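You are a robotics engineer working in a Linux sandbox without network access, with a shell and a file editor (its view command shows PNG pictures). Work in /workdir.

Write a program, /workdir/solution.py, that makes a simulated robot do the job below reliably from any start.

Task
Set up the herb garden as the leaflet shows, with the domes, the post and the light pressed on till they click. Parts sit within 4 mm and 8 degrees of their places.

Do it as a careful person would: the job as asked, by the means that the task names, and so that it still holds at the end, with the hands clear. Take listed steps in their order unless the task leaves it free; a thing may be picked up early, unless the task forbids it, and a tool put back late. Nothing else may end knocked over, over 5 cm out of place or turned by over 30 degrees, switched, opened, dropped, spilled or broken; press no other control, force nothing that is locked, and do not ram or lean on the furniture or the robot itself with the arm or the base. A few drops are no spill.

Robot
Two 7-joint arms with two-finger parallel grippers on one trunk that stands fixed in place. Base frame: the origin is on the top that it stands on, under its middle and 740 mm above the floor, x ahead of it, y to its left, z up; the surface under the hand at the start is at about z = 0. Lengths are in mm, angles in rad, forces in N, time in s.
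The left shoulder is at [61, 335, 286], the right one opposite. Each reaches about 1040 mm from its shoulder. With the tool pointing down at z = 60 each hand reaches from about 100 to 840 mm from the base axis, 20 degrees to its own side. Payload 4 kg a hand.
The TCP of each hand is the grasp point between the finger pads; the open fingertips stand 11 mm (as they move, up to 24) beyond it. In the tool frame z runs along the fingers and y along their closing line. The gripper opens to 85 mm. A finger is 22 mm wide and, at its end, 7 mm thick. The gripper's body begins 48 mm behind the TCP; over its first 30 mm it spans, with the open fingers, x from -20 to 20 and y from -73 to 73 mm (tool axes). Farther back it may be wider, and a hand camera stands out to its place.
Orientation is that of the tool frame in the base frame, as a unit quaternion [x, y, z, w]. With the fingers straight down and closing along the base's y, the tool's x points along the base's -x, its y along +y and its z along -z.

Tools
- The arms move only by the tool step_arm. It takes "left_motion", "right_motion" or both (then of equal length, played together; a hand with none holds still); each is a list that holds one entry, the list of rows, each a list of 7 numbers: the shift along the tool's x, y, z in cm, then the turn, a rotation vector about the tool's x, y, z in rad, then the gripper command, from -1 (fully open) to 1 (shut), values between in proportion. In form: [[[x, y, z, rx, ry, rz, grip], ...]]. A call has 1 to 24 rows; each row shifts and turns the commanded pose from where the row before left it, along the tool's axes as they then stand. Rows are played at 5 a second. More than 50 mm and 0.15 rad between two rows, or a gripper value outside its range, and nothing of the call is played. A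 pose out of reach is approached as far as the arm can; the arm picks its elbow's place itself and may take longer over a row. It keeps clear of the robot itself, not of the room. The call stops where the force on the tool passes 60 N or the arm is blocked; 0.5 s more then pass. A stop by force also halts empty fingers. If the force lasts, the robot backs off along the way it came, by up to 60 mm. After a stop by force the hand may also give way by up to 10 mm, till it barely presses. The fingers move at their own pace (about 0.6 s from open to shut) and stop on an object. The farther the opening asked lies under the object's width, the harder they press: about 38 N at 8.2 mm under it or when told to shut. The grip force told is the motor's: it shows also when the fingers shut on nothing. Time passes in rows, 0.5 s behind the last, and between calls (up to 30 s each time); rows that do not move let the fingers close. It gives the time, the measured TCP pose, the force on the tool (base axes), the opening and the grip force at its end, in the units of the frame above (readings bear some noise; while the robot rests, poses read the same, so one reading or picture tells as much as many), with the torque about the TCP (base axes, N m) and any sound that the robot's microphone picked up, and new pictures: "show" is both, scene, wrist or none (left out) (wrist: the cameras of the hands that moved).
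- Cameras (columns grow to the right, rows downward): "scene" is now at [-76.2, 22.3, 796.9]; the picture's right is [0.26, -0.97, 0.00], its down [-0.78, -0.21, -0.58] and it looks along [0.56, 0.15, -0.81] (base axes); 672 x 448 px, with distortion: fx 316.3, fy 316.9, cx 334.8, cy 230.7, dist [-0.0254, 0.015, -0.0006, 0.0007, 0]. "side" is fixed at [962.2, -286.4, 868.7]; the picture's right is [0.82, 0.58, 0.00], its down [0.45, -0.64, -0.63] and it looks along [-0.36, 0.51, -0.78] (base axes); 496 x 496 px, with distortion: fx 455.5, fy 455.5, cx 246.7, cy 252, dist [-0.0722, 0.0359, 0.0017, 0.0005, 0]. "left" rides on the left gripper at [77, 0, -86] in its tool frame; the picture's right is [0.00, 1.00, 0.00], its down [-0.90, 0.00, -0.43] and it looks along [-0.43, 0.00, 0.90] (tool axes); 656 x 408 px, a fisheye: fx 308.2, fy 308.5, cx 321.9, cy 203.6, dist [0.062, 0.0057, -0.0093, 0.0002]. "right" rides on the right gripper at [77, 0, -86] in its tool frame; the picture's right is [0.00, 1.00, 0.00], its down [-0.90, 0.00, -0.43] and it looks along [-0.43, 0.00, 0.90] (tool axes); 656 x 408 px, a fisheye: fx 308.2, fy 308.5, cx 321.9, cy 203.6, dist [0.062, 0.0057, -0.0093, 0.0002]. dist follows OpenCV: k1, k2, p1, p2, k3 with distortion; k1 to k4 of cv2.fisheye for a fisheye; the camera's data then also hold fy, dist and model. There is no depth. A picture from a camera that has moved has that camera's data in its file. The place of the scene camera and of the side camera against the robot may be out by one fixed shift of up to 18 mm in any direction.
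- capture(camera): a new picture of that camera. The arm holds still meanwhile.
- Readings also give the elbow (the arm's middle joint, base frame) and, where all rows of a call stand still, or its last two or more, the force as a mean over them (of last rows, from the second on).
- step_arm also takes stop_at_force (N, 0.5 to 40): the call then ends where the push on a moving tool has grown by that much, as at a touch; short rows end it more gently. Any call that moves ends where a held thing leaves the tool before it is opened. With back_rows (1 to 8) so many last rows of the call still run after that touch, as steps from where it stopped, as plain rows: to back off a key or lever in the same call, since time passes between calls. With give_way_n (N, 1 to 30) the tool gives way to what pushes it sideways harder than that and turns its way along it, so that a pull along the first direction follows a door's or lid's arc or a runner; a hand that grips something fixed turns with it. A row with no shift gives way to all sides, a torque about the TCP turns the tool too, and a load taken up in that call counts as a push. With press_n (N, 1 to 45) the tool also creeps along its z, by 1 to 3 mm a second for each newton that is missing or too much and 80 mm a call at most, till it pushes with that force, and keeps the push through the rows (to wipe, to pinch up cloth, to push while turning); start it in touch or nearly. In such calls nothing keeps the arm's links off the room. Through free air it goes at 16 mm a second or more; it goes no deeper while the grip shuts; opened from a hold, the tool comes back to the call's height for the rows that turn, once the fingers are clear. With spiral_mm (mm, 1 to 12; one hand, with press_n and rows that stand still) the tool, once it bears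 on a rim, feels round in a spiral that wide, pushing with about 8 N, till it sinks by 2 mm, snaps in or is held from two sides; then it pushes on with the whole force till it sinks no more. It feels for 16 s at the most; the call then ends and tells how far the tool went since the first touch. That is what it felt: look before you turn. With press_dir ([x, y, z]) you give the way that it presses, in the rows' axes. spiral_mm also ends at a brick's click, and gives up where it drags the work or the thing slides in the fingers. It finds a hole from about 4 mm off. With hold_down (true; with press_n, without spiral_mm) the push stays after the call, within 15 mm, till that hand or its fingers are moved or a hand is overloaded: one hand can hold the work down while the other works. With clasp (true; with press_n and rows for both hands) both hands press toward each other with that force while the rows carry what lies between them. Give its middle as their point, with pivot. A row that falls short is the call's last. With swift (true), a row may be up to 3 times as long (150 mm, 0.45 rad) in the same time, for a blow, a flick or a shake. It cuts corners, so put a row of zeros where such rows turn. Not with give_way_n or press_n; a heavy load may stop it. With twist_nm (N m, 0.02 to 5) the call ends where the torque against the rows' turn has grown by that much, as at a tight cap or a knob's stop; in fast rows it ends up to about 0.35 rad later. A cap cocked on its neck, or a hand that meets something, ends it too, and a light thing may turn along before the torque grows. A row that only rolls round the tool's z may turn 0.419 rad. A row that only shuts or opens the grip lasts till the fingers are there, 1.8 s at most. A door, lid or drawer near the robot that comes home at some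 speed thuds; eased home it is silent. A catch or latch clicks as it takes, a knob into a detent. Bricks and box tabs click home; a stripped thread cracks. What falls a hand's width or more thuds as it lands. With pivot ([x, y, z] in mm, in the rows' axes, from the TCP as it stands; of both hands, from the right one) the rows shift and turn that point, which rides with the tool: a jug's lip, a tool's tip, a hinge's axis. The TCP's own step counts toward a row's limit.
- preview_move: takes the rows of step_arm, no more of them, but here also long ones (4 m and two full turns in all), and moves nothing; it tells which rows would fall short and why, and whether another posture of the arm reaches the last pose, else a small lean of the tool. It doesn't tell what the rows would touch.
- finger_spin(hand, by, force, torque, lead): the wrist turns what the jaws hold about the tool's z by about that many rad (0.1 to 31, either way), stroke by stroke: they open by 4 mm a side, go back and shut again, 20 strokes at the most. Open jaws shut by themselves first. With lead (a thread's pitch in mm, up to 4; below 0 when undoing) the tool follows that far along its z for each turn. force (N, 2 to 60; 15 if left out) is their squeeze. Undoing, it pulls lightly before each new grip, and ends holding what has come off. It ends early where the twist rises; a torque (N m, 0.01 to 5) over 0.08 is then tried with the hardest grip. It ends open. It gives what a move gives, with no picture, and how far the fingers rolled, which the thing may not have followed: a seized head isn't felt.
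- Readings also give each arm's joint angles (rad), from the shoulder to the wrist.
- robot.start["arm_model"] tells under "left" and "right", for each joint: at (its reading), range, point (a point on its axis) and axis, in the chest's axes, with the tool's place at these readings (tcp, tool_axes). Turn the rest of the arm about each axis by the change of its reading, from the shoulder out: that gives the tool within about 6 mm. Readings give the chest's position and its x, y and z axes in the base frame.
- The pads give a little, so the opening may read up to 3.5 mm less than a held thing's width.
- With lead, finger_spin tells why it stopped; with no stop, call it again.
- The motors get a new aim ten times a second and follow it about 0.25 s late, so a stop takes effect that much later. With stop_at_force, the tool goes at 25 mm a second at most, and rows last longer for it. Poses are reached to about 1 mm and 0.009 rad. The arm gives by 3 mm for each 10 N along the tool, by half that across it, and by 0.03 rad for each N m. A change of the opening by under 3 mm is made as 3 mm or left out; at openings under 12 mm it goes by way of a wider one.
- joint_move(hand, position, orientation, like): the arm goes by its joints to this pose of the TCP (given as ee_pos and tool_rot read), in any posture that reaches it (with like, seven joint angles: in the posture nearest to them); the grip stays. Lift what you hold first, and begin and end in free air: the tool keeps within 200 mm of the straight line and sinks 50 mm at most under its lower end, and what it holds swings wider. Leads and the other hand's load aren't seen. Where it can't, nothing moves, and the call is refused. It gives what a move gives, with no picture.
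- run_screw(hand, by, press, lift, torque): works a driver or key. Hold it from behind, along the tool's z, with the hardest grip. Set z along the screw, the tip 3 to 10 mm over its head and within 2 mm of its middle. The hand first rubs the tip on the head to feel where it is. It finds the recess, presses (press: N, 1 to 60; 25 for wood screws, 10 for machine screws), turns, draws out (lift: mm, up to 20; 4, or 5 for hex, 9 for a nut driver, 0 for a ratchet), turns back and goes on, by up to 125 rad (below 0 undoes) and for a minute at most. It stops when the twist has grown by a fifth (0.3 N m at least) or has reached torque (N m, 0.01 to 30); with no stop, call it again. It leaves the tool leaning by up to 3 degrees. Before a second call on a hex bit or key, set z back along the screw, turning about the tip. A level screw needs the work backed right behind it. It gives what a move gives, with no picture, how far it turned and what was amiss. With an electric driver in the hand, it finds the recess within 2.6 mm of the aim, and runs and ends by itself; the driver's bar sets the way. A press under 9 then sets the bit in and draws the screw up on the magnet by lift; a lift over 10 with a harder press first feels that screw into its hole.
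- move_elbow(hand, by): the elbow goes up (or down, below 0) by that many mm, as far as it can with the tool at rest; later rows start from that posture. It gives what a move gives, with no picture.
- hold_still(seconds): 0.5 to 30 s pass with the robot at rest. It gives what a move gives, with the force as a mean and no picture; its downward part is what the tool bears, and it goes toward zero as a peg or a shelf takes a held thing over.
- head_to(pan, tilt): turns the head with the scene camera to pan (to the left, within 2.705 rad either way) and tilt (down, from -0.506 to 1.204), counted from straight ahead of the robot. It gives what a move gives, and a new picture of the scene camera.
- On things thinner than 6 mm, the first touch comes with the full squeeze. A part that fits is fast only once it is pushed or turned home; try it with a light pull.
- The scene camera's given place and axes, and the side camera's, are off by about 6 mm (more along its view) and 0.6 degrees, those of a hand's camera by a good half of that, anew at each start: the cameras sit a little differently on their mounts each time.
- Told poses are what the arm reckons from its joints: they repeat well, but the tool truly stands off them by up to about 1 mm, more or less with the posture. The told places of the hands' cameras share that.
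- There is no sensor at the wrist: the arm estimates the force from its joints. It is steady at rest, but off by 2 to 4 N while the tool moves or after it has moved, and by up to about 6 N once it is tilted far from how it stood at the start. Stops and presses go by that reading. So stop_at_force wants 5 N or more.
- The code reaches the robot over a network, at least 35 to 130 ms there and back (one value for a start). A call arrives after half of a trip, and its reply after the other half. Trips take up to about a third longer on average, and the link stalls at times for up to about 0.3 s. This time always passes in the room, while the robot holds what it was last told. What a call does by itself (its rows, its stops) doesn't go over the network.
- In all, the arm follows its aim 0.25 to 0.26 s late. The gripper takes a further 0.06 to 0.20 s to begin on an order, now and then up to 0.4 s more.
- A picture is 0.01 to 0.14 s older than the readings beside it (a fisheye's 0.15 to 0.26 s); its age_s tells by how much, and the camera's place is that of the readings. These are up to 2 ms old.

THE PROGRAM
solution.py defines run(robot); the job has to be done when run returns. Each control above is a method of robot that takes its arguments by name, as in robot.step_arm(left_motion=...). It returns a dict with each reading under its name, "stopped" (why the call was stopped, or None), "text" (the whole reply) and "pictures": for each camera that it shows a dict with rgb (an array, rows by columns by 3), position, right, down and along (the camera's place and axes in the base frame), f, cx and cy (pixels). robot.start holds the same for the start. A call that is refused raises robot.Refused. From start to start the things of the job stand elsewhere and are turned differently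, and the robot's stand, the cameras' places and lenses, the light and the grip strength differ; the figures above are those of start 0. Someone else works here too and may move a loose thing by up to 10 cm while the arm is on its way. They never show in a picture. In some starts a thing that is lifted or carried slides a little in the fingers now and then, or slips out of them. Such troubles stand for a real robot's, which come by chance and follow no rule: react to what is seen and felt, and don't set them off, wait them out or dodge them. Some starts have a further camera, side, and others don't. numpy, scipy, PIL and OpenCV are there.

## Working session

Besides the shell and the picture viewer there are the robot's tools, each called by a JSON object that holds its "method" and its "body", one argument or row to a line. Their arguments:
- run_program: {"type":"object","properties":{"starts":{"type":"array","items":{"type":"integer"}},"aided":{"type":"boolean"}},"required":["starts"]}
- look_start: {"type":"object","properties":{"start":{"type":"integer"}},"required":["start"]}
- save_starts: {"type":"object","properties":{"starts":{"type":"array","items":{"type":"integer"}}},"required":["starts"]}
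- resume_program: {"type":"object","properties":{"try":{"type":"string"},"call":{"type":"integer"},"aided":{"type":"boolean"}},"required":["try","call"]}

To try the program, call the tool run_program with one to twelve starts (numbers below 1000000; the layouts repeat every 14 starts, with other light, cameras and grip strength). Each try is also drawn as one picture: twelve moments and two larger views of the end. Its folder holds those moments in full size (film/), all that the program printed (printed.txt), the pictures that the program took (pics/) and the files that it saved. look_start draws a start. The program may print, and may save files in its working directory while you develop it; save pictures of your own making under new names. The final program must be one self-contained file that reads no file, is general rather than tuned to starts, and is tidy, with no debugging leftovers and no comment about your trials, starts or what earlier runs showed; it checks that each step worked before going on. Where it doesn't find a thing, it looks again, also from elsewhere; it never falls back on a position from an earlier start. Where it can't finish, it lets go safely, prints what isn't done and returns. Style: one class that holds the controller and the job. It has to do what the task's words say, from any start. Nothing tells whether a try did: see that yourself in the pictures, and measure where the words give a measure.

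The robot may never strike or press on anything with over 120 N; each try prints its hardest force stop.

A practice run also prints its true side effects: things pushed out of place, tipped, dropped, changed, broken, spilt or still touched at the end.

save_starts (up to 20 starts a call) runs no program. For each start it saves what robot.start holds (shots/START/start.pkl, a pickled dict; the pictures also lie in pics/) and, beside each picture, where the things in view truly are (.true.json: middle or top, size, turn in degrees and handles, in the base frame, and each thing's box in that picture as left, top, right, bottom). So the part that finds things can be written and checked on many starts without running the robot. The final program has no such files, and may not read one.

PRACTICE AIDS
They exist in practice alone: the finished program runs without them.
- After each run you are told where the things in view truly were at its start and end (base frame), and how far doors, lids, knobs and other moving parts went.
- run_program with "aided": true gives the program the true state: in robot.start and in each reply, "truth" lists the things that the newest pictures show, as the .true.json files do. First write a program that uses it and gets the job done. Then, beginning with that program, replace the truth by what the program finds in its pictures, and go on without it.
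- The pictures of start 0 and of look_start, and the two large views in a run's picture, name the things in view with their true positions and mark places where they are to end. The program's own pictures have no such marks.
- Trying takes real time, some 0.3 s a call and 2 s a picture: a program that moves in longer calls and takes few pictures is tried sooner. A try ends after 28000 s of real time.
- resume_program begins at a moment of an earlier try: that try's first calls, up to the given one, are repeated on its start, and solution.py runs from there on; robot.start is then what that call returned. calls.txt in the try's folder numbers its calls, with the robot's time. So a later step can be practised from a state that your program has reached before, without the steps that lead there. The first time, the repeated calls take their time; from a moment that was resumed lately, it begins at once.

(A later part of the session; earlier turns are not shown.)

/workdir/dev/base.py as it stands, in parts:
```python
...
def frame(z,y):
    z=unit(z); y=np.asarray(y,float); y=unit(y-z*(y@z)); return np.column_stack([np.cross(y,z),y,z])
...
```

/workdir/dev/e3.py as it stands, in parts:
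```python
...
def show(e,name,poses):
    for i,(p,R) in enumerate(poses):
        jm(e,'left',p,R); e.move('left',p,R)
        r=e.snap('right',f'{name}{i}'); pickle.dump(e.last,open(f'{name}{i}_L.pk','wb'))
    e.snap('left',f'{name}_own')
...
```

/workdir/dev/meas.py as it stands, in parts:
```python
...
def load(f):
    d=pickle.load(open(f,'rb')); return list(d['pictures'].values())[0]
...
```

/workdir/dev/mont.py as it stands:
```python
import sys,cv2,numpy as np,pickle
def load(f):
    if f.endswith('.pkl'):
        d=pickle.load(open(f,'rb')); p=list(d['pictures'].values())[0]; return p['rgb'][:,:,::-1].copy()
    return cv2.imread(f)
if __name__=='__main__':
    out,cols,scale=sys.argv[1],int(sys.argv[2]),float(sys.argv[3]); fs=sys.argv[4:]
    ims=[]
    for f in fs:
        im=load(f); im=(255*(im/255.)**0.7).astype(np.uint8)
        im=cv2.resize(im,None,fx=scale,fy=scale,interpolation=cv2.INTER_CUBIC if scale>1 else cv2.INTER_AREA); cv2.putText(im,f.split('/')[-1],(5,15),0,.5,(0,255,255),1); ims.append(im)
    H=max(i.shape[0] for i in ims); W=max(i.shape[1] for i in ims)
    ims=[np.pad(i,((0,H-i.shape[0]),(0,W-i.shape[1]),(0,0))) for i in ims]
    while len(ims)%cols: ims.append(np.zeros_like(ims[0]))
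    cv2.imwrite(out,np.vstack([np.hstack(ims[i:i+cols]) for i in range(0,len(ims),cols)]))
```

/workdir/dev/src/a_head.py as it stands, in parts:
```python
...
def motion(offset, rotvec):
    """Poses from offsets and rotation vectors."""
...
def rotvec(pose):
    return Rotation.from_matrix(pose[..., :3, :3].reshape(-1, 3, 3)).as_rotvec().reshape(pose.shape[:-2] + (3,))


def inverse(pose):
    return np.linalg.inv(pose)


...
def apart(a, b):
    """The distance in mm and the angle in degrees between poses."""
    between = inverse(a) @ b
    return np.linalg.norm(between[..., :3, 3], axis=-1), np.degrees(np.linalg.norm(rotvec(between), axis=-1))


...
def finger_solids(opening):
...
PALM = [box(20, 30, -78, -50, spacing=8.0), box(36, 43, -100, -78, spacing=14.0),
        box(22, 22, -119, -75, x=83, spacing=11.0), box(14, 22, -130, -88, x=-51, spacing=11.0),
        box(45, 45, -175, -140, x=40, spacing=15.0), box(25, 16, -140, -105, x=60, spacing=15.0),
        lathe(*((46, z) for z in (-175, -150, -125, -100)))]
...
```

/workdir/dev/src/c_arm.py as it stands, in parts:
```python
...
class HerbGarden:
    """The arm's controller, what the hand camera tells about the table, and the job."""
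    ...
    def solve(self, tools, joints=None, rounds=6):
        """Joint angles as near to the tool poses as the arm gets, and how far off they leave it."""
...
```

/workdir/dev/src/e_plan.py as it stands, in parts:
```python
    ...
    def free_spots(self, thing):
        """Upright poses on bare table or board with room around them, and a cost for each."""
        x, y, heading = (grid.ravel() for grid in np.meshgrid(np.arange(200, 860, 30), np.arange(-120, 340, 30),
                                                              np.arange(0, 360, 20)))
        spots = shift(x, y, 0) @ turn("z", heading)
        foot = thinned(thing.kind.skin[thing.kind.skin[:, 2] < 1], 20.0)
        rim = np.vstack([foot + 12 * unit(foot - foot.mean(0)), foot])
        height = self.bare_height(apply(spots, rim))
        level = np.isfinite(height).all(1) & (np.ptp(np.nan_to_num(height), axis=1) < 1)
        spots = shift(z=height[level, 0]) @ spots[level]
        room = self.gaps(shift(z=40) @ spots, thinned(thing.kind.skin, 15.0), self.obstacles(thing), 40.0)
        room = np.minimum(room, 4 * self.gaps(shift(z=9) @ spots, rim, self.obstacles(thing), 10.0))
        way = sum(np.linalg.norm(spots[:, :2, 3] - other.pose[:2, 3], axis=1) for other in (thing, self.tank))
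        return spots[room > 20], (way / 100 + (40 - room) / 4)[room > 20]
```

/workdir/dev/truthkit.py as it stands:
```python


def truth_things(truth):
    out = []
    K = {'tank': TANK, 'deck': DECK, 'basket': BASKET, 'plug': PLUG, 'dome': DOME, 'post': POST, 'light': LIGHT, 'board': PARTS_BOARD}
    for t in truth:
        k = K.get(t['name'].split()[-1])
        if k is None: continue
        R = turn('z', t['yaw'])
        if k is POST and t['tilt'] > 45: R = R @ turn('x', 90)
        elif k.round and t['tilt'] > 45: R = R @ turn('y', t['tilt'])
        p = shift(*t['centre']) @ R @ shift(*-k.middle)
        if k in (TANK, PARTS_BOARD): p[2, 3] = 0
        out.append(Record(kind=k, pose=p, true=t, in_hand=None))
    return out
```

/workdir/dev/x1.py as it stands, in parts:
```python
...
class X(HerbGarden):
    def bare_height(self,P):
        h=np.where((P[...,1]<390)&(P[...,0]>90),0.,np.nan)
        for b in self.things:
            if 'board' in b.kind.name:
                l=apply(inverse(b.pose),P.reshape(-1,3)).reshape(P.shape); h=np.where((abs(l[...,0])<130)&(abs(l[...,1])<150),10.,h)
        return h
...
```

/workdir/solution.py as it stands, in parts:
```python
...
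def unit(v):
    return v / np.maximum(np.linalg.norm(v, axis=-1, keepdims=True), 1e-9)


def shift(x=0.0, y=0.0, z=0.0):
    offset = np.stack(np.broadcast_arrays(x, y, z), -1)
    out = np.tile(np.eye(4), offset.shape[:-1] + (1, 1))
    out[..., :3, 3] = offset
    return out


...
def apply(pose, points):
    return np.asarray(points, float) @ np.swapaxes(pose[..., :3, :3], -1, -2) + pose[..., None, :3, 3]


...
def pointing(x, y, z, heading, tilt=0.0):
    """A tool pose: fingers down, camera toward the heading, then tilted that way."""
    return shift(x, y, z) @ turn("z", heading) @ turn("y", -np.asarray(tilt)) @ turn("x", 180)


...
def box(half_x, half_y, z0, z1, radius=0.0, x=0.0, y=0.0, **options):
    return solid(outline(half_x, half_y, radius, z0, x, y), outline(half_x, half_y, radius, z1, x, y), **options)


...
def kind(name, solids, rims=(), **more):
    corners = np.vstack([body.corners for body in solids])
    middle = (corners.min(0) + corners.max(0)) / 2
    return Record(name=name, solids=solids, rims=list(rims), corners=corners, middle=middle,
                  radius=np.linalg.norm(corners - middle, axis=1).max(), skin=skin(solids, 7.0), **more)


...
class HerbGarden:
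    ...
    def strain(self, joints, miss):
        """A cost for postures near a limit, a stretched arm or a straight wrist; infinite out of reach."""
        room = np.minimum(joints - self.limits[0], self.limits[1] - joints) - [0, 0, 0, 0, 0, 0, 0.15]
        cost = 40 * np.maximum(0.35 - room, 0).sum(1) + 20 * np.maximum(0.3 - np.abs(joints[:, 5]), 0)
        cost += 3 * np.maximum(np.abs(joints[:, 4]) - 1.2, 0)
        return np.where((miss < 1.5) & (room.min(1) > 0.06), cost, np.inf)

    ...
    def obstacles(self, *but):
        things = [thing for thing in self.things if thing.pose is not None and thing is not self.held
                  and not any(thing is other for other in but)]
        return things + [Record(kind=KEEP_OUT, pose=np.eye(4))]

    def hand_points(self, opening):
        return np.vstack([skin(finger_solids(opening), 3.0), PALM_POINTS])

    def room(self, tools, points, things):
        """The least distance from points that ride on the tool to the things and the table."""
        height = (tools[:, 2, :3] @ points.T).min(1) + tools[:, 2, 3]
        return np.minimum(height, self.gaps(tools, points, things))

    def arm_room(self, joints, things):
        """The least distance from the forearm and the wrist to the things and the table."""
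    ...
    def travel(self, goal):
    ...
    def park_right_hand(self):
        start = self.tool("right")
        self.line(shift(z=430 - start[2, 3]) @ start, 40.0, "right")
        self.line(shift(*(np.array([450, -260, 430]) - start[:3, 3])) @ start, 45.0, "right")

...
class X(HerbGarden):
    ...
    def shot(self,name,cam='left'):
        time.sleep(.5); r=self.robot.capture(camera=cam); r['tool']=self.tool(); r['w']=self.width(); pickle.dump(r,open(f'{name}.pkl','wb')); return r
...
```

```bash
cd /workdir && python3 - <<'E'
s=open('/workdir/dev/src/e_plan.py').read()
s=s.replace("""        rim = np.vstack([foot + 12 * unit(foot - foot.mean(0)), foot])
        height = self.bare_height(apply(spots, rim))
        level = np.isfinite(height).all(1) & (np.ptp(np.nan_to_num(height), axis=1) < 1)
        spots = shift(z=height[level, 0]) @ spots[level]
""","""        rim = np.vstack([foot + 10 * unit(foot - foot.mean(0)), foot])
        height = self.bare_height(apply(spots, rim))
        level = height[:, np.abs(rim[:, 0]) < 50].min(1) >= height.max(1)
        spots = shift(z=height[level].max(1)) @ spots[level]
""")
s=s.replace("np.arange(200, 860, 30), np.arange(-120, 340, 30)","np.arange(200, 900, 25), np.arange(-120, 340, 25)")
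open('/workdir/dev/src/e_plan.py','w').write(s)
for f in ('xbase','x1'):
    s=open(f'/workdir/dev/{f}.py').read().replace("(abs(l[...,0])<130)","(abs(l[...,0])<b.kind.solids[0].high[0])"); open(f'/workdir/dev/{f}.py','w').write(s)
E
python3 dev/t3.py 2 4 7 8 11 13; cat dev/src/{a_head,b_shapes,c_arm,e_plan}.py dev/truthkit.py dev/x1.py > solution.py
```

```text
-- 2 275 256 takes [(8, 38.0, '(940,162,37) cam 10 tilt 40^'), (9, 30.0, '(964,166,36) cam 10 tilt 50^')]
   15.278897563808172 (940,162,37) cam 10 tilt 40^ -> (818,137,37) cam 50 tilt 40^ 0.7
   13.4600231492369 (820,140,40) cam 50 tilt 30^ -> (536,278,260) cam -29 tilt 30^
-- 4 275 259 takes [(15, 38.0, '(1008,166,36) cam -2 tilt 50^'), (16, 38.0, '(1006,166,35) cam -2 tilt 56^')]
  FAIL no spot to set the light down
-- 7 275 341 takes [(15, 54.0, '(974,287,33) cam -36 tilt 56^'), (16, 54.0, '(973,287,32) cam -36 tilt 61^')]
   21.036322956724963 (974,287,33) cam -36 tilt 56^ -> (806,308,33) cam -28 tilt 56^ 0.7
   4.905882738591755 (820,190,40) cam 50 tilt 30^ -> (523,207,260) cam 9 tilt 30^
-- 8 275 301 takes [(9, 54.0, '(939,230,35) cam 15 tilt 40^'), (9, 54.0, '(963,237,34) cam 15 tilt 50^')]
   16.52362566965372 (939,230,35) cam 15 tilt 40^ -> (761,151,35) cam 40 tilt 40^ 0.9
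   4.609295595410571 (865,158,40) cam -50 tilt 30^ -> (603,183,260) cam 7 tilt 30^
-- 11 275 337 takes [(7, 54.0, '(955,181,35) cam -28 tilt 40^'), (9, 54.0, '(930,194,35) cam -28 tilt 40^')]
   13.818314053247143 (955,181,35) cam -28 tilt 40^ -> (833,119,35) cam 40 tilt 40^ 0.7
   3.1557928667524298 (823,217,40) cam -50 tilt 20^ -> (542,173,260) cam -3 tilt 20^
-- 13 275 154 takes [(18, 38.0, '(1031,201,35) cam 1 tilt 56^'), (19, 38.0, '(1031,206,33) cam -11 tilt 61^')]
  FAIL no spot to set the light down
```

{"method": "run_program", "body": {
  "starts": [8],
  "aided": true
}}

```text
start 8: the program ran to its end; ended at 188 s after 146 calls; force stops 0; side effects: none; picture: runs/014_start8/film.png
truly, at the start (base frame, mm): herb garden tank middle [558.0, 177.0, 39.0], turned -83.0 degrees; grow deck middle [821.0, 218.0, 22.0], turned -91.0 degrees; grow basket middle [352.0, 302.0, 36.0], turned 71.0 degrees; peat plug middle [187.0, 364.0, 28.0], turned -5.0 degrees; grow basket middle [369.0, 202.0, 36.0], turned -180.0 degrees; peat plug middle [297.0, 202.0, 38.0], turned -180.0 degrees; grow basket middle [394.0, 104.0, 36.0], turned -120.0 degrees; peat plug middle [327.0, 120.0, 38.0], turned 179.0 degrees; grow dome middle [248.0, 329.0, 25.0], turned 20.0 degrees; grow dome middle [229.0, 202.0, 25.0], turned -180.0 degrees; grow dome middle [229.0, 112.0, 25.0], turned -180.0 degrees; lamp post middle [171.0, 202.0, 24.0], turned 0.0 degrees; grow light middle [1027.0, 222.0, 21.0], turned -165.0 degrees; herb garden leaflet middle [586.0, -89.0, 133.0], turned -178.0 degrees; herb garden parts board middle [275.0, 202.0, 12.0], turned -180.0 degrees
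truly, at the end (base frame, mm): herb garden tank middle [558.0, 176.0, 39.0], turned -83.0 degrees; grow deck middle [543.0, 174.0, 84.0], turned -83.0 degrees; grow basket middle [352.0, 302.0, 36.0], turned 71.0 degrees; peat plug middle [187.0, 364.0, 28.0], turned -5.0 degrees; grow basket middle [369.0, 202.0, 36.0], turned -180.0 degrees; peat plug middle [297.0, 202.0, 38.0], turned 180.0 degrees; grow basket middle [394.0, 104.0, 36.0], turned -120.0 degrees; peat plug middle [327.0, 120.0, 38.0], turned 179.0 degrees; grow dome middle [248.0, 329.0, 25.0], turned 20.0 degrees; grow dome middle [229.0, 202.0, 25.0], turned -180.0 degrees; grow dome middle [232.0, 113.0, 25.0], turned 179.0 degrees; lamp post middle [614.0, 184.0, 150.0], turned -83.0 degrees; grow light middle [573.0, 178.0, 241.0], turned -83.0 degrees; herb garden leaflet middle [586.0, -89.0, 133.0], turned -178.0 degrees; herb garden parts board middle [893.0, 217.0, 5.0], turned 179.0 degrees; herb garden parts board middle [275.0, 202.0, 12.0], turned -180.0 degrees
=[ 0.2  0.7 -0.1  1.1  0.   1.4 -2. ] stop=None 
   truth lamp post [615.0, 185.0, 151.0] -83.0 0 [51.0, 251.0]
[press 22] t=137.1 p=[615.3 182.2 249. ] err=None F=[-2.9, -0.2, 20.0] w=12.8 f=35.8 q=[ 0.2  0.7 -0.1  1.1  0.   1.4 -2. ] stop=None heard: snap
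   truth lamp post [615.0, 184.0, 150.0] -83.0 0 [50.0, 250.0]
   truth lamp post [614.0, 184.0, 150.0] -83.0 0 [50.0, 250.0]
None
[pre] t=150.0 p=[846.1 179.4  88.1] err=[1.4 0.5] F=[-2.3, 1.8, 0.9] w=61.9 f=0.0 q=[-0.1  1.2 -0.5  0.7  0.1  0.9  0.8] stop=None 
[at] t=155.8 p=[863.3 157.3  39.3] err=[1.4 0.4] F=[-2.4, 1.0, 1.2] w=61.9 f=0.0 q=[-0.   1.3 -0.5  0.5  0.1  0.9  0.8] stop=None 
[at] t=158.3 p=[864.4 157.   39.8] err=[0.9 0.5] F=[-3.1, 2.0, -0.2] w=61.9 f=0.1 q=[-0.   1.3 -0.5  0.5  0.1  0.9  0.8] stop=None 
[shut] t=160.2 p=[864.5 157.   38.8] err=None F=[-2.0, 0.2, -0.3] w=38.0 f=35.3 q=[-0.   1.3 -0.5  0.5  0.1  0.9  0.9] stop=None 
[lift] t=161.5 p=[863.8 158.   85.7] err=None F=[-1.5, -0.6, -3.5] w=38.0 f=35.3 q=[-0.   1.3 -0.5  0.5  0.1  1.   0.8] stop=None 
   truth grow light [574.0, 179.0, 274.0] -82.0 4 [259.0, 288.0]
[on] t=175.3 p=[603.2 182.  277.2] err=[10.4  0.2] F=[-2.8, 0.6, -0.5] w=38.0 f=36.0 q=[ 0.9  0.4  0.7  1.7 -0.1  0.7 -0.4] stop=stopped in row 9 (left hand): the force on the tool changed  
   truth grow light [574.0, 178.0, 257.0] -82.0 3 [243.0, 272.0]
[press 10] t=176.9 p=[606.2 182.  277.4] err=None F=[-6.0, -0.1, 5.9] w=38.0 f=35.6 q=[ 0.9  0.4  0.7  1.7 -0.1  0.6 -0.4] stop=None 
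   truth grow light [577.0, 178.0, 257.0] -82.0 4 [242.0, 272.0]
[press 16] t=178.6 p=[610.4 182.2 271.8] err=None F=[-6.6, -0.1, 8.2] w=38.0 f=35.7 q=[ 0.9  0.4  0.7  1.7 -0.1  0.6 -0.4] stop=None 
   truth grow light [581.0, 179.0, 252.0] -82.0 4 [236.0, 267.0]
[press 22] t=180.3 p=[617.  182.8 267.5] err=None F=[-5.8, 1.7, 12.5] w=38.0 f=35.3 q=[ 0.9  0.4  0.7  1.7 -0.1  0.6 -0.4] stop=None 
   truth grow light [587.0, 179.0, 247.0] -83.0 3 [232.0, 263.0]
[press 30] t=182.0 p=[625.  184.  266.7] err=None F=[-7.2, 0.6, 25.1] w=38.0 f=36.0 q=[ 0.8  0.4  0.7  1.7 -0.1  0.6 -0.4] stop=None 
   truth grow light [595.0, 180.0, 249.0] -83.0 1 [235.0, 263.0]
[press 40] t=183.7 p=[632.4 184.3 256.1] err=None F=[-3.9, 1.1, 27.1] w=38.0 f=36.1 q=[ 0.8  0.5  0.6  1.7 -0.1  0.6 -0.3] stop=None heard: snap
   truth grow light [602.0, 181.0, 246.0] -82.0 4 [230.0, 261.0]
   truth grow light [573.0, 178.0, 241.0] -83.0 3 [227.0, 255.0]
   truth lamp post [614.0, 184.0, 150.0] -83.0 0 [50.0, 250.0]
```

```bash
cd /workdir && grep -n "" runs/014_start8/printed.txt | sed -n '14,48p' | cut -c1-170; python3 dev/mont.py v/a.png 3 0.9 runs/014_start8/{post1_held,post1_over,post1_left,post2_pre,post2_over,post2_left,light2_pre,light2_over,light2_left}.pkl
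```

```text
14:       [ 0. ,  0. ,  0. ,  1. ]]), width=54.0, wide=80.0, shut=0.0, cost=np.float64(6.868867239266072), fits=False), seat=None, spot=array([[ -0.8,   0.6,   0. , 825. 
15:       [ -0.6,  -0.8,   0. , 205. ],
16:       [  0. ,   0. ,   1. ,  10. ],
17:       [  0. ,   0. ,   0. ,   1. ]]), cost=np.float64(16.52362566965372))
18:[pre] t=37.8 p=[904.  221.6  76.5] err=[1.3 0.3] F=[-1.8, 0.5, 1.2] w=80.4 f=0.1 q=[ 0.4  1.2  0.3  0.8  0.1  0.5 -0.7] stop=None 
19:[at] t=43.6 p=[938.8 230.1  34.8] err=[0.6 0.2] F=[-2.8, 0.4, 1.4] w=80.4 f=0.0 q=[ 0.3  1.3  0.3  0.6  0.1  0.6 -0.6] stop=None 
20:[at] t=45.9 p=[938.2 230.4  35.9] err=[0.7 0.1] F=[-1.5, 0.9, 1.2] w=80.4 f=0.1 q=[ 0.3  1.3  0.3  0.6  0.1  0.6 -0.6] stop=None 
21:[shut] t=47.8 p=[938.2 230.2  36.4] err=None F=[-1.4, 0.8, 0.7] w=52.1 f=35.5 q=[ 0.3  1.3  0.3  0.6  0.1  0.6 -0.6] stop=None 
22:[lift] t=49.8 p=[938.2 230.2  80.2] err=None F=[-1.1, 0.9, -0.8] w=52.1 f=35.3 q=[ 0.3  1.3  0.3  0.6  0.1  0.7 -0.6] stop=None 
23:[over] t=56.6 p=[760.2 150.4  57.3] err=None F=[-1.3, 1.0, -1.5] w=52.1 f=35.4 q=[ 0.8  1.2  0.6  1.1  0.1  0.7 -1.3] stop=None 
24:   truth grow light [844.0, 181.0, 42.0] -141.0 0 [31.0, 53.0]
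25:[down] t=60.1 p=[761.3 152.1  36.2] err=[0.9 0.3] F=[-1.3, -1.6, 0.3] w=52.1 f=36.1 q=[ 0.8  1.2  0.6  1.1  0.1  0.7 -1.4] stop=stopped in row 9 (left hand): the force
26:[open] t=61.5 p=[760.7 151.6  36. ] err=None F=[-1.6, -0.3, 0.2] w=68.5 f=0.0 q=[ 0.8  1.2  0.6  1.1  0.1  0.7 -1.4] stop=None 
27:   truth grow light [845.0, 182.0, 21.0] -141.0 0 [10.0, 32.0]
28:[pre] t=70.1 p=[171.3  92.7  89.6] err=[0.5 0.3] F=[-0.6, -1.0, 1.3] w=48.3 f=0.0 q=[ 1.1  0.5 -0.2  2.1  0.3  0.9  0.1] stop=None 
29:[at] t=75.8 p=[170.7 112.1  37.8] err=[0.6 0.3] F=[-0.3, -1.8, 0.7] w=48.3 f=0.1 q=[ 1.1  0.6 -0.2  2.2  0.3  0.7  0. ] stop=None 
30:[at] t=78.2 p=[171.5 111.9  38.2] err=[0.5 0.4] F=[-1.5, -0.3, 0.3] w=48.3 f=0.1 q=[ 1.1  0.6 -0.2  2.2  0.3  0.7  0. ] stop=None 
31:[shut] t=79.5 p=[171.5 111.8  38.3] err=None F=[-1.0, -0.7, -0.2] w=22.1 f=35.1 q=[ 1.1  0.6 -0.2  2.2  0.3  0.7  0. ] stop=None 
32:[lift] t=80.7 p=[170.6 112.   83.4] err=None F=[-0.2, -0.9, -1.1] w=22.1 f=35.4 q=[ 1.1  0.5 -0.2  2.2  0.3  0.8  0.1] stop=None 
33:[over] t=93.2 p=[661.3 127.8 210.4] err=None F=[-0.6, 3.3, -1.7] w=22.1 f=35.9 q=[ 0.3  0.8 -0.5  2.  -1.  -1.3  0.6] stop=None 
34:   truth lamp post [676.0, 131.0, 119.0] 100.0 0 [19.0, 219.0]
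35:[down] t=96.5 p=[661.8 128.5 190.9] err=[1.3 0.4] F=[-1.1, 2.8, 1.5] w=22.1 f=35.6 q=[ 0.3  0.8 -0.5  2.  -0.9 -1.3  0.5] stop=stopped in row 9 (left hand): the force 
36:[open] t=97.8 p=[661.2 127.9 190.8] err=None F=[-0.6, 4.3, 1.4] w=38.0 f=0.0 q=[ 0.3  0.8 -0.5  2.  -0.9 -1.3  0.5] stop=None 
37:   truth lamp post [678.0, 132.0, 100.0] 99.0 0 [0.0, 200.0]
38:[pre] t=108.3 p=[678.  131.4 254.2] err=[0.6 0.3] F=[-1.1, -0.4, -0.9] w=40.7 f=0.0 q=[ 0.2  1.  -0.6  0.6  0.4  1.7  1. ] stop=None 
39:[at] t=114.0 p=[678.2 131.7 199.6] err=[0.6 0.5] F=[-2.1, 1.0, 1.0] w=40.7 f=0.0 q=[ 0.1  1.  -0.5  0.7  0.4  1.5  0.9] stop=None 
40:[at] t=116.4 p=[678.5 132.8 198.9] err=[1.  0.5] F=[0.0, -0.6, 1.5] w=40.7 f=0.1 q=[ 0.1  1.  -0.5  0.7  0.4  1.5  0.9] stop=None 
41:[shut] t=117.8 p=[678.4 132.7 199. ] err=None F=[-0.1, -0.5, 1.6] w=12.8 f=35.1 q=[ 0.1  1.  -0.5  0.7  0.4  1.5  0.9] stop=None 
42:[lift] t=119.2 p=[678.2 132.2 245.1] err=None F=[-0.6, -0.3, -0.5] w=12.8 f=35.8 q=[ 0.2  1.  -0.5  0.6  0.4  1.6  1. ] stop=None 
43:   truth herb garden tank [558.0, 177.0, 39.0] -83.0 0 [0.0, 78.0]
44:   truth lamp post [615.0, 186.0, 189.0] -83.0 0 [89.0, 289.0]
45:   truth herb garden tank [558.0, 177.0, 39.0] -83.0 0 [0.0, 78.0]
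46:[in] t=132.1 p=[615.2 183.5 276.8] err=[33.8  0.4] F=[-0.4, -0.5, -0.2] w=12.8 f=35.5 q=[ 0.2  0.7 -0.1  1.   0.   1.5 -2. ] stop=stopped in row 5 (left hand): the for
47:   truth lamp post [615.0, 186.0, 178.0] -83.0 0 [78.0, 278.0]
48:[press 10] t=133.8 p=[614.5 182.9 263.2] err=None F=[-1.2, -0.4, 0.7] w=12.8 f=35.3 q=[ 0.2  0.7 -0.1  1.   0.   1.4 -2. ] stop=None 
```

View /workdir/v/a.png

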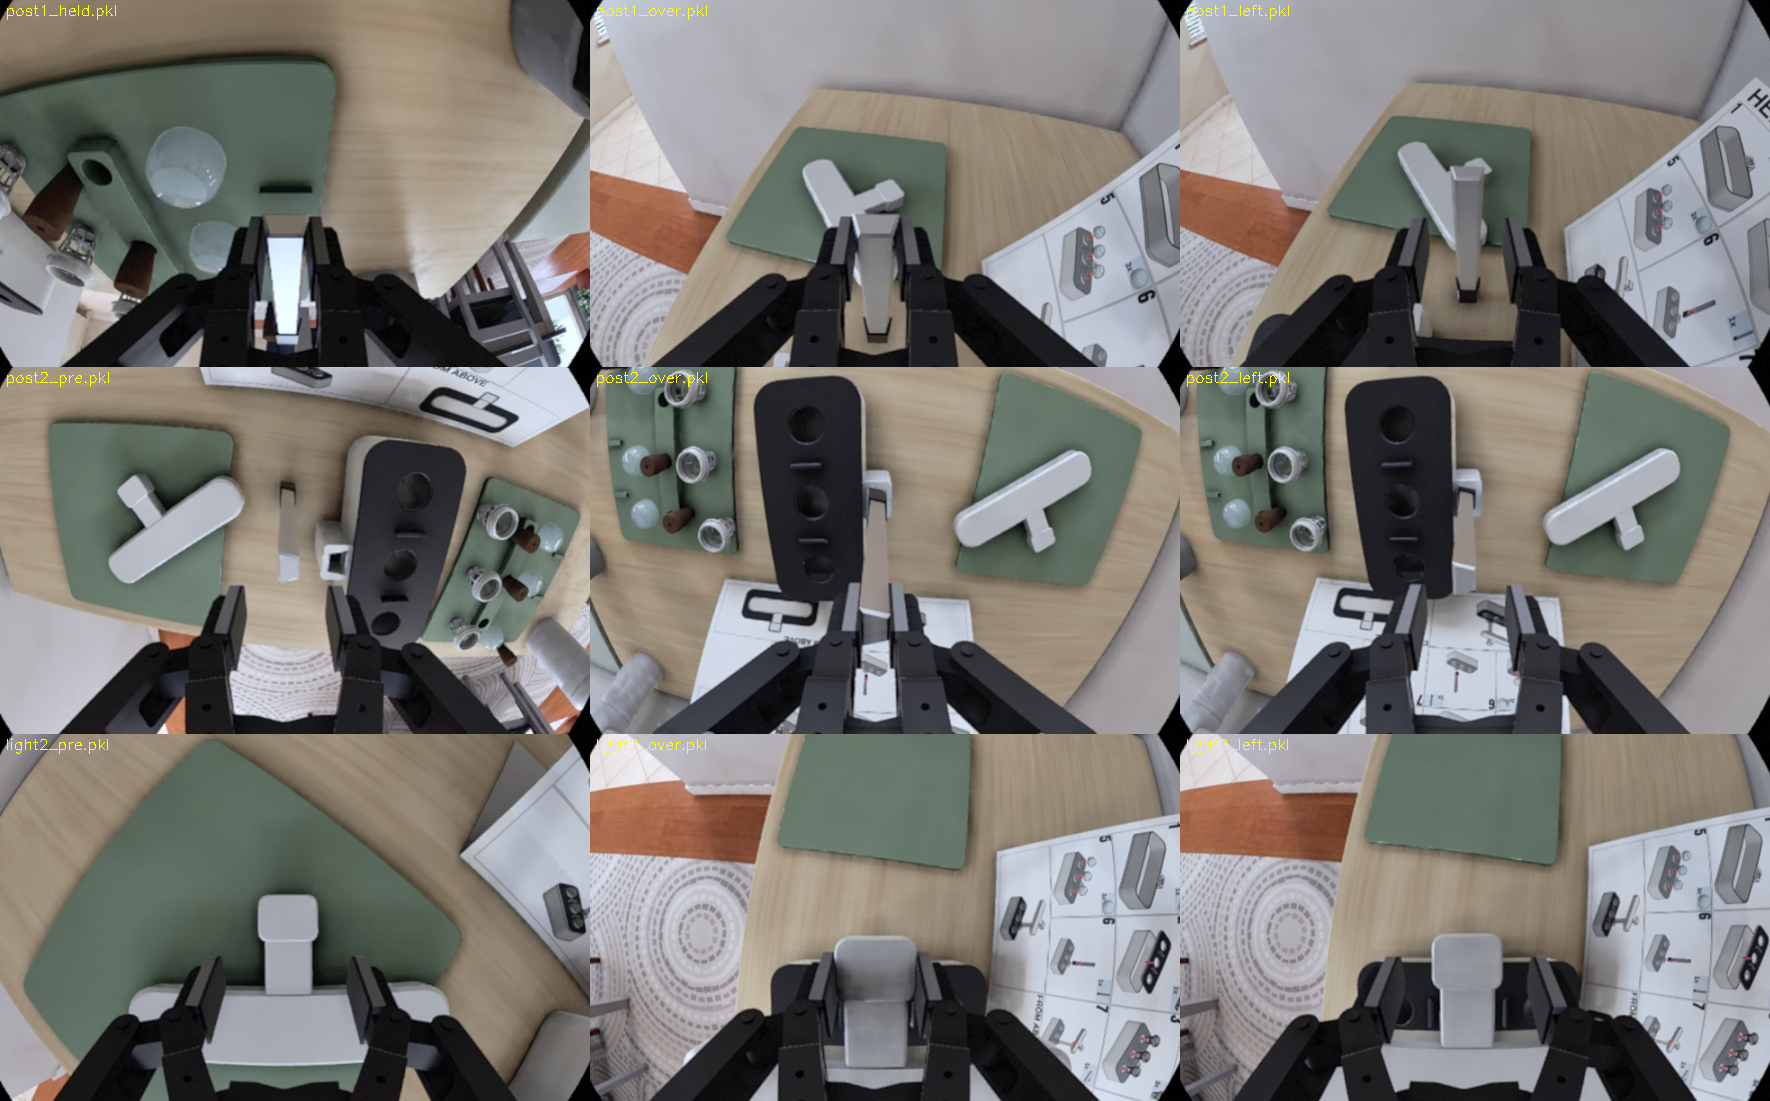

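```bash
cd /workdir && python3 - <<'E'
import pickle,glob,cv2,numpy as np
ims=[]
for d in sorted(glob.glob('runs/00[89]_start*')):
    ims.append(cv2.resize(pickle.load(open(d+'/s0.pkl','rb'))['pictures']['left']['rgb'][:,:,::-1],None,fx=.7,fy=.7,interpolation=cv2.INTER_AREA))
ims+=[np.zeros_like(ims[0])]*2
cv2.imwrite('v/a.png',np.vstack([np.hstack(ims[i:i+4]) for i in range(0,16,4)]))
E
```

```text
(no output)
```

View /workdir/v/a.png

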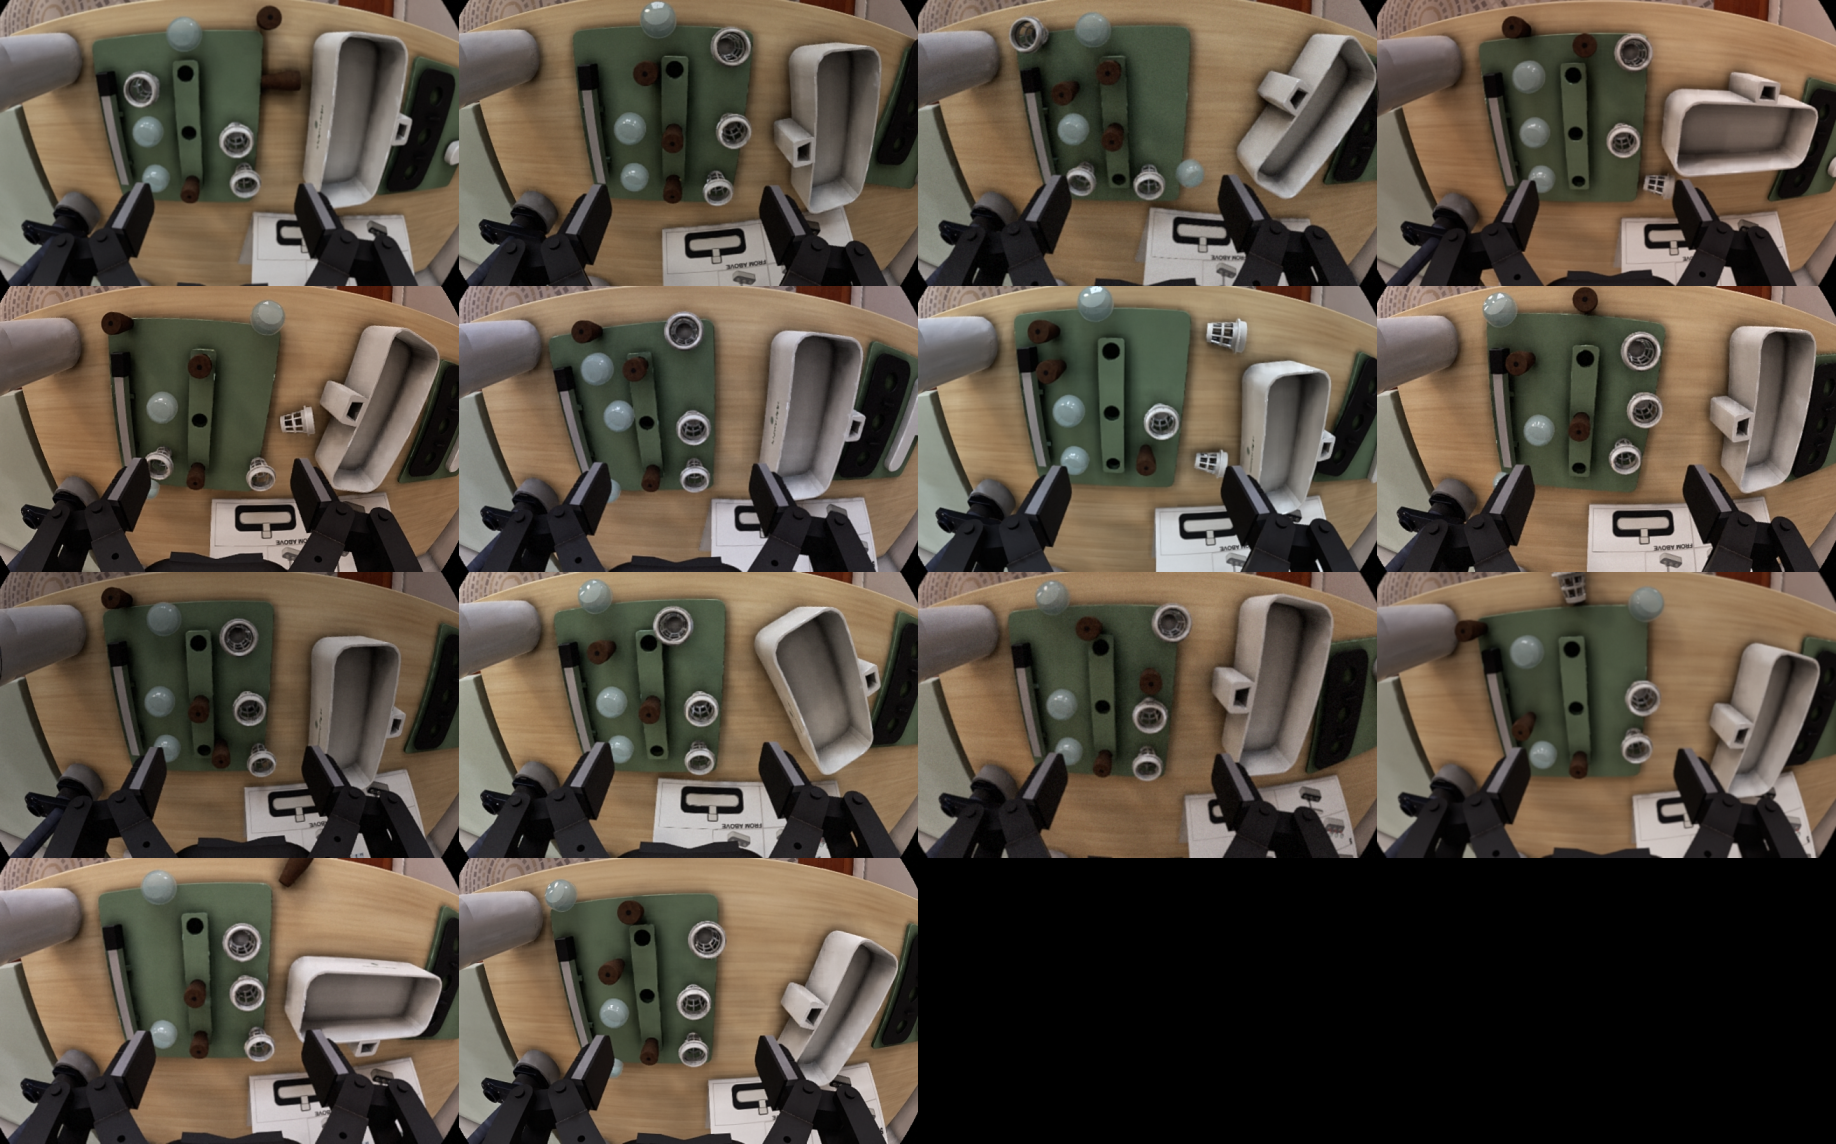

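```bash
cd /workdir/dev/src && cat > b2_lens.py <<'E'


# ---------------------------------------------------------------- pictures

def to_pixels(lens, local):
    """The fisheye's pixels for points in the camera's frame."""
    off_axis = np.hypot(local[..., 0], local[..., 1])
    angle = np.minimum(np.arctan2(off_axis, local[..., 2]), 1.5)
    scale = angle * np.polyval(lens.curve, angle * angle) / np.maximum(off_axis, 1e-9)
    return lens.centre + lens.focal * scale[..., None] * local[..., :2]


def to_rays(lens, pixels):
    flat = (pixels - lens.centre) / lens.focal
    angle = bent = np.linalg.norm(flat, axis=-1, keepdims=True)
    for _ in range(6):
        angle = bent / np.polyval(lens.curve, angle * angle)
    return np.concatenate([unit(flat) * np.sin(angle), np.cos(angle)], -1)


def project(view, points):
    return to_pixels(view.lens, (points - view.camera[:3, 3]) @ view.camera[:3, :3])


def sample(image, pixels):
    """An image's values between its pixels; zero outside it."""
    flat = pixels.reshape(-1, 2).astype(np.float32)
    padded = np.zeros((len(flat) // 1024 + 1, 1024, 2), np.float32)
    padded.reshape(-1, 2)[:len(flat)] = flat
    values = cv2.remap(image, padded, None, cv2.INTER_LINEAR)
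    return values.reshape(-1, *image.shape[2:])[:len(flat)].reshape(pixels.shape[:-1] + image.shape[2:])


def shadow(view, solids, pose, grow=0):
    """The pixels that solids cover."""
    mask = np.zeros(view.image.shape[:2], np.uint8)
    for body in solids:
        points = apply(pose, np.vstack([body.corners, body.edges.points]))
        ahead = unit(points - view.camera[:3, 3]) @ view.camera[:3, 2] > 0.2
        if ahead.sum() > 2:
            cv2.fillConvexPoly(mask, cv2.convexHull(np.round(project(view, points[ahead])).astype(np.int32)), 1)
    return cv2.dilate(mask, np.ones((2 * grow + 1,) * 2, np.uint8)) if grow else mask


def blocked(eye, points, solids, pose):
    """Whether solids stand between the eye and the points."""
    back = inverse(pose)
    eye, points = apply(back, [eye])[0], apply(back, points)
    way = points - eye
    length = np.linalg.norm(way, axis=1)
    out = np.zeros(len(points), bool)
    for body in solids:
        middle = (body.low + body.high) / 2 - eye
        near = np.flatnonzero(np.linalg.norm(np.cross(way, middle), axis=1) / length
                              < np.linalg.norm(body.high - body.low) / 2)
        slope = way[near] @ body.normals.T
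        with np.errstate(divide="ignore", invalid="ignore"):
            crossing = (body.offsets - 0.3 - body.normals @ eye) / slope
        enter = np.where(slope <= 0, crossing, 0).max(1, initial=0)
        leave = np.where(slope > 0, crossing, 1).min(1, initial=1)
        out[near] |= (enter < leave) & (enter < 1 - 0.5 / length[near])
    return out


def ground(view, pixels, height):
    """Where the rays of pixels meet a level plane."""
    rays = to_rays(view.lens, pixels) @ view.camera[:3, :3].T
    return view.camera[:3, 3] + rays * ((height - view.camera[2, 3]) / np.minimum(rays[..., 2], -0.02))[..., None]
E
cat > d1_look.py <<'E'

    # ------------------------------------------------------------ taking pictures

    def make_view(self, picture, tool, width):
        told = motion(picture["position"], rotvec(np.c_[picture["right"], picture["down"], picture["along"]]))
        lens = Record(centre=np.array([picture["cx"], picture["cy"]]), focal=np.array([picture["f"], picture["fy"]]),
                      curve=np.r_[picture["dist"][::-1], 1.0])
        view = Record(told=told, camera=told @ self.mount, lens=lens, tool=tool, number=len(self.views),
                      image=cv2.GaussianBlur(picture["rgb"].astype(np.float32), (0, 0), 0.6))
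        rows, columns = view.image.shape[:2]
        pixels = np.stack(np.meshgrid(np.arange(columns), np.arange(rows)), -1)
        hand = shadow(view, finger_solids(width) + PALM[:1], tool, 2)
        view.clear = ((np.linalg.norm(pixels - lens.centre, axis=-1) < 1.05 * columns / 2) & (hand == 0)
                      ).astype(np.float32)
        return view

    def calibrate(self):
        """Finds how the camera truly sits on the hand, from specks that several pictures show."""
        sift = cv2.SIFT_create(contrastThreshold=0.012, enable_precise_upscale=True)
        rays, features = [], []
        for view in self.views:
            grey = cv2.cvtColor(view.image, cv2.COLOR_RGB2GRAY)
            specks, described = sift.detectAndCompute(np.clip(grey * 120 / grey.mean(), 0, 255).astype(np.uint8),
                                                      view.clear.astype(np.uint8))
            small = np.array([speck.size < 8 for speck in specks])
            rays.append(to_rays(view.lens, np.array([speck.pt for speck in specks])[small]))
            features.append(described[small])
        pairs = []
        for a, b in zip(*np.triu_indices(len(self.views), 1)):
            if apart(self.views[a].told, self.views[b].told)[0] > 25:
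                pairs += [(a, b, rays[a][best.queryIdx], rays[b][best.trainIdx]) for best, second in
                          cv2.BFMatcher().knnMatch(features[a], features[b], k=2)
                          if best.distance < 0.7 * second.distance]
        first, second, first_rays, second_rays = map(np.array, zip(*pairs))
        told = np.array([view.told for view in self.views])

        def misses(error):
            cameras = told @ motion(error[:3], np.radians(error[3:]))
            one = np.einsum("nab,nb->na", cameras[first, :3, :3], first_rays)
            other = np.einsum("nab,nb->na", cameras[second, :3, :3], second_rays)
            base = unit(cameras[first, :3, 3] - cameras[second, :3, 3])
            across = np.cross(base, one)
            spread = np.hypot(np.linalg.norm(across, axis=1), np.linalg.norm(np.cross(base, other), axis=1))
            return 308 * (across * other).sum(1) / (spread + 0.02)

        error = np.zeros(6)
        for scale in (6, 4, 2, 1, 0.6, 0.4, 0.4, 0.4):
            miss = misses(error)
            slopes = np.stack([(misses(error + step) - miss) / 1e-3 for step in 1e-3 * np.eye(6)], 1)
            weighted = slopes.T / (1 + (miss / scale) ** 2) ** 2 / scale ** 2
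            prior = np.diag(1 / np.array([3, 3, 3, 0.4, 0.4, 0.4]) ** 2) * 3
            error -= np.linalg.solve(weighted @ slopes + prior, weighted @ miss + prior @ error)
        self.mount = motion(error[:3], np.radians(error[3:]))
        for view in self.views:
            view.camera = view.told @ self.mount
        return error, np.sqrt(np.diag(np.linalg.inv(weighted @ slopes + prior))), (np.abs(miss) < 0.6).sum(), len(miss)
E
cd /workdir && cat > dev/kit.py <<'E'
import pickle,sys,json,glob,os
_P=sorted(glob.glob('/workdir/dev/src/*.py'))
_src=''.join(open(f).read() for f in _P)+open('/workdir/dev/truthkit.py').read()
open('/tmp/_all.py','w').write(_src); exec(compile(_src,'/tmp/_all.py','exec'))
np.set_printoptions(precision=2,suppress=True,linewidth=170)
def loadrun(d,names):
    st=pickle.load(open(d+'/start.pkl','rb')) if os.path.exists(d+'/start.pkl') else pickle.load(open('/workdir/shots/3/start.pkl','rb'))
    g=HerbGarden(Record(start=st)); recs=[]
    for n in names:
        r=pickle.load(open(f'{d}/{n}.pkl','rb')); p=r['pictures']['left']
        if 'tool' in r: tool=r['tool']
        else:
            tool=np.eye(4); tool[:3,3]=r['pose'][0]; tool[:3,:3]=r['pose'][1]
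        g.views.append(g.make_view(p,tool,r.get('w',85))); recs.append(r)
    return g,recs
def bgr(view): return (255*(np.clip(view.image[:,:,::-1]/255,0,1))**0.75).astype(np.uint8).copy()
E
cat > dev/t4.py <<'E'
exec(open('/workdir/dev/kit.py').read())
S={}
for d in sorted(glob.glob('/workdir/runs/00[89]_start*')):
    g,recs=loadrun(d,[f's{i}' for i in range(5)]); t=time.time(); e,sd,n,m=g.calibrate(); print(d[-2:],e,sd,n,m,round(time.time()-t,1))
    np.save(d+'/mount.npy',g.mount)
v=g.views[0]; im=bgr(v); im[v.clear==0,2]=255; cv2.imwrite('/workdir/v/a.png',im)
E
python3 dev/t4.py
```

```text
14 [ 0.93 -2.47 -4.12 -0.22 -0.12 -0.1 ] [0.19 0.56 0.92 0.02 0.02 0.05] 899 1164 0.5
15 [-0.03  0.03  0.21 -0.35 -0.18 -0.24] [0.24 0.58 0.93 0.02 0.02 0.04] 926 1189 0.6
16 [-0.91  1.38  2.58  0.09  0.01  0.11] [0.22 0.63 1.06 0.02 0.03 0.05] 641 911 0.7
17 [-0.36 -1.67 -3.77  0.12  0.41 -0.08] [0.48 0.86 0.95 0.02 0.02 0.05] 893 1242 0.5
18 [ 2.34 -1.67  3.88 -0.36  0.26 -0.37] [0.18 0.51 0.85 0.02 0.02 0.04] 1003 1319 0.6
19 [ 2.76 -0.09 -3.35  0.26  0.02 -0.12] [0.18 0.54 0.96 0.02 0.02 0.05] 913 1271 0.6
20 [-1.79  1.81  3.52  0.32  0.23 -0.26] [0.19 0.53 0.9  0.02 0.02 0.04] 1018 1310 0.5
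21 [-3.93  2.02  2.52 -0.24  0.16 -0.12] [0.2  0.51 0.92 0.02 0.02 0.04] 831 1147 0.6
22 [-3.57  1.07 -4.81 -0.17 -0.03  0.36] [0.27 0.65 1.01 0.02 0.03 0.05] 807 1175 0.6
23 [-1.22  4.62 -0.53 -0.37  0.18  0.14] [0.22 0.53 0.88 0.02 0.02 0.04] 940 1299 0.7
24 [ 2.59 -1.37  0.07 -0.07 -0.11 -0.13] [0.25 0.63 1.03 0.02 0.03 0.06] 544 845 0.7
25 [ 1.66  3.21 -4.18  0.17 -0.11  0.17] [0.25 0.59 0.99 0.02 0.02 0.05] 905 1096 0.4
26 [-2.55  3.12  2.45  0.18  0.15  0.18] [0.25 0.58 1.01 0.02 0.02 0.05] 823 1111 0.5
27 [ 0.55  1.77 -3.36  0.13 -0.14 -0.02] [0.16 0.51 0.93 0.02 0.02 0.05] 1023 1330 0.5
```

View /workdir/v/a.png

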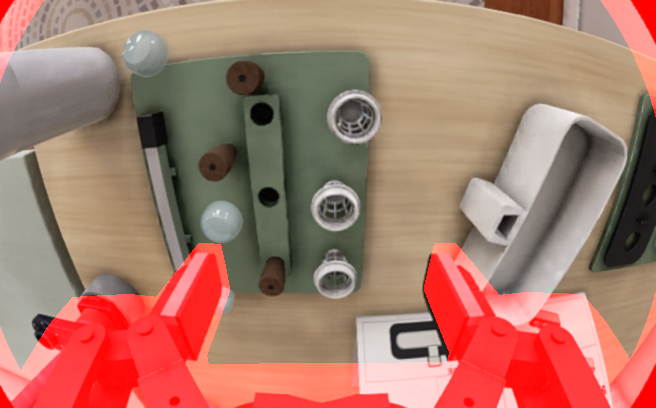

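```bash
cd /workdir && cat > dev/x3.py <<'E'
    def run(self):
        self.things=[Record(kind=kind('all',[box(520,200,0,110,x=620,y=200)]),pose=np.eye(4))]
        self.park_right_hand(); pickle.dump(self.robot.start,open('start.pkl','wb'))
        V=[(340,250,240,90,0),(250,220,190,0,-25),(330,170,230,-80,0),(400,200,200,0,15),(570,230,250,60,25),(600,170,250,-50,20),(760,260,200,-20,40),(850,150,190,20,50),
           (640,200,200,0,-25),(560,100,200,90,40),(520,330,200,-90,40),(380,100,190,130,20),(300,300,200,-130,15)]
        for i,v in enumerate(V):
            try: self.travel(pointing(*v)); self.shot(f's{i}')
            except Setback as e: print(i,e)
E
cat dev/src/{a_head,b_shapes,c_arm,e_plan}.py dev/truthkit.py dev/{xbase,x3,xtail}.py > solution.py; cat > dev/t5.py <<'E'
exec(open('/workdir/dev/kit.py').read())
g,_=loadrun('/workdir/runs/008_start14',[])
g.things=[Record(kind=kind('all',[box(520,200,0,110,x=620,y=200)]),pose=np.eye(4))]
V=[(340,250,240,90,0),(250,220,190,0,-25),(330,170,230,-80,0),(400,200,200,0,15),(570,230,250,60,25),(600,170,250,-50,20),(760,260,200,-20,40),(850,150,190,20,50),
           (640,200,200,0,-25),(560,100,200,90,40),(520,330,200,-90,40),(380,100,190,130,20),(300,300,200,-130,15)]
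T=np.array([pointing(*v) for v in V]); q,m=g.solve(T); print(np.c_[q,m,g.strain(q,m),g.room(T,g.hand_points(85),g.obstacles()),g.arm_room(q,g.obstacles())])
E
python3 dev/t5.py
```

```text
[[ 0.28  0.04  0.01  2.05 -0.    1.05 -1.84  0.    0.   30.   30.  ]
 [ 0.33  0.28  0.01  2.07 -0.15  1.21 -0.24  0.    0.   30.   30.  ]
 [ 0.54  0.11  0.01  2.01 -0.    1.02  0.87  0.    0.   30.   30.  ]
 [ 0.46  0.12  0.01  2.15  0.19  0.64 -0.6   0.    0.   30.   30.  ]
 [ 0.45  0.51  0.    1.47  0.47  1.17 -1.68  0.    0.   30.   30.  ]
 [ 0.16  0.46 -0.    1.5  -0.28  0.92  0.85  0.    0.   30.   30.  ]
 [-0.    0.66 -0.01  1.53 -0.66  0.36  0.9   0.    0.   30.   30.  ]
 [ 0.43  0.95  0.    1.08  1.02  0.68 -1.46  0.    0.   30.   30.  ]
 [ 0.18  1.33  0.01  0.06 -0.11  2.01 -0.23 86.27   inf 30.   30.  ]
 [ 0.71  1.   -0.    0.82  0.52  1.79 -2.28  0.    4.   30.   30.  ]
 [-0.41  0.63  0.    1.58 -0.66  1.32  2.28  0.    0.   30.   30.  ]
 [ 0.67  0.57  0.    1.53  0.07  1.38 -2.97  0.     inf 30.   30.  ]
 [-0.1   0.13  0.01  2.15 -0.21  1.06  2.5   0.    0.   30.   30.  ]]
```

```bash
cd /workdir && sed -i 's/(640,200,200,0,-25)/(500,200,190,0,-25)/; s/(380,100,190,130,20)/(380,100,190,95,25)/' dev/x3.py && cat dev/src/{a_head,b_shapes,c_arm,e_plan}.py dev/truthkit.py dev/{xbase,x3,xtail}.py > solution.py
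```

```text
(no output)
```

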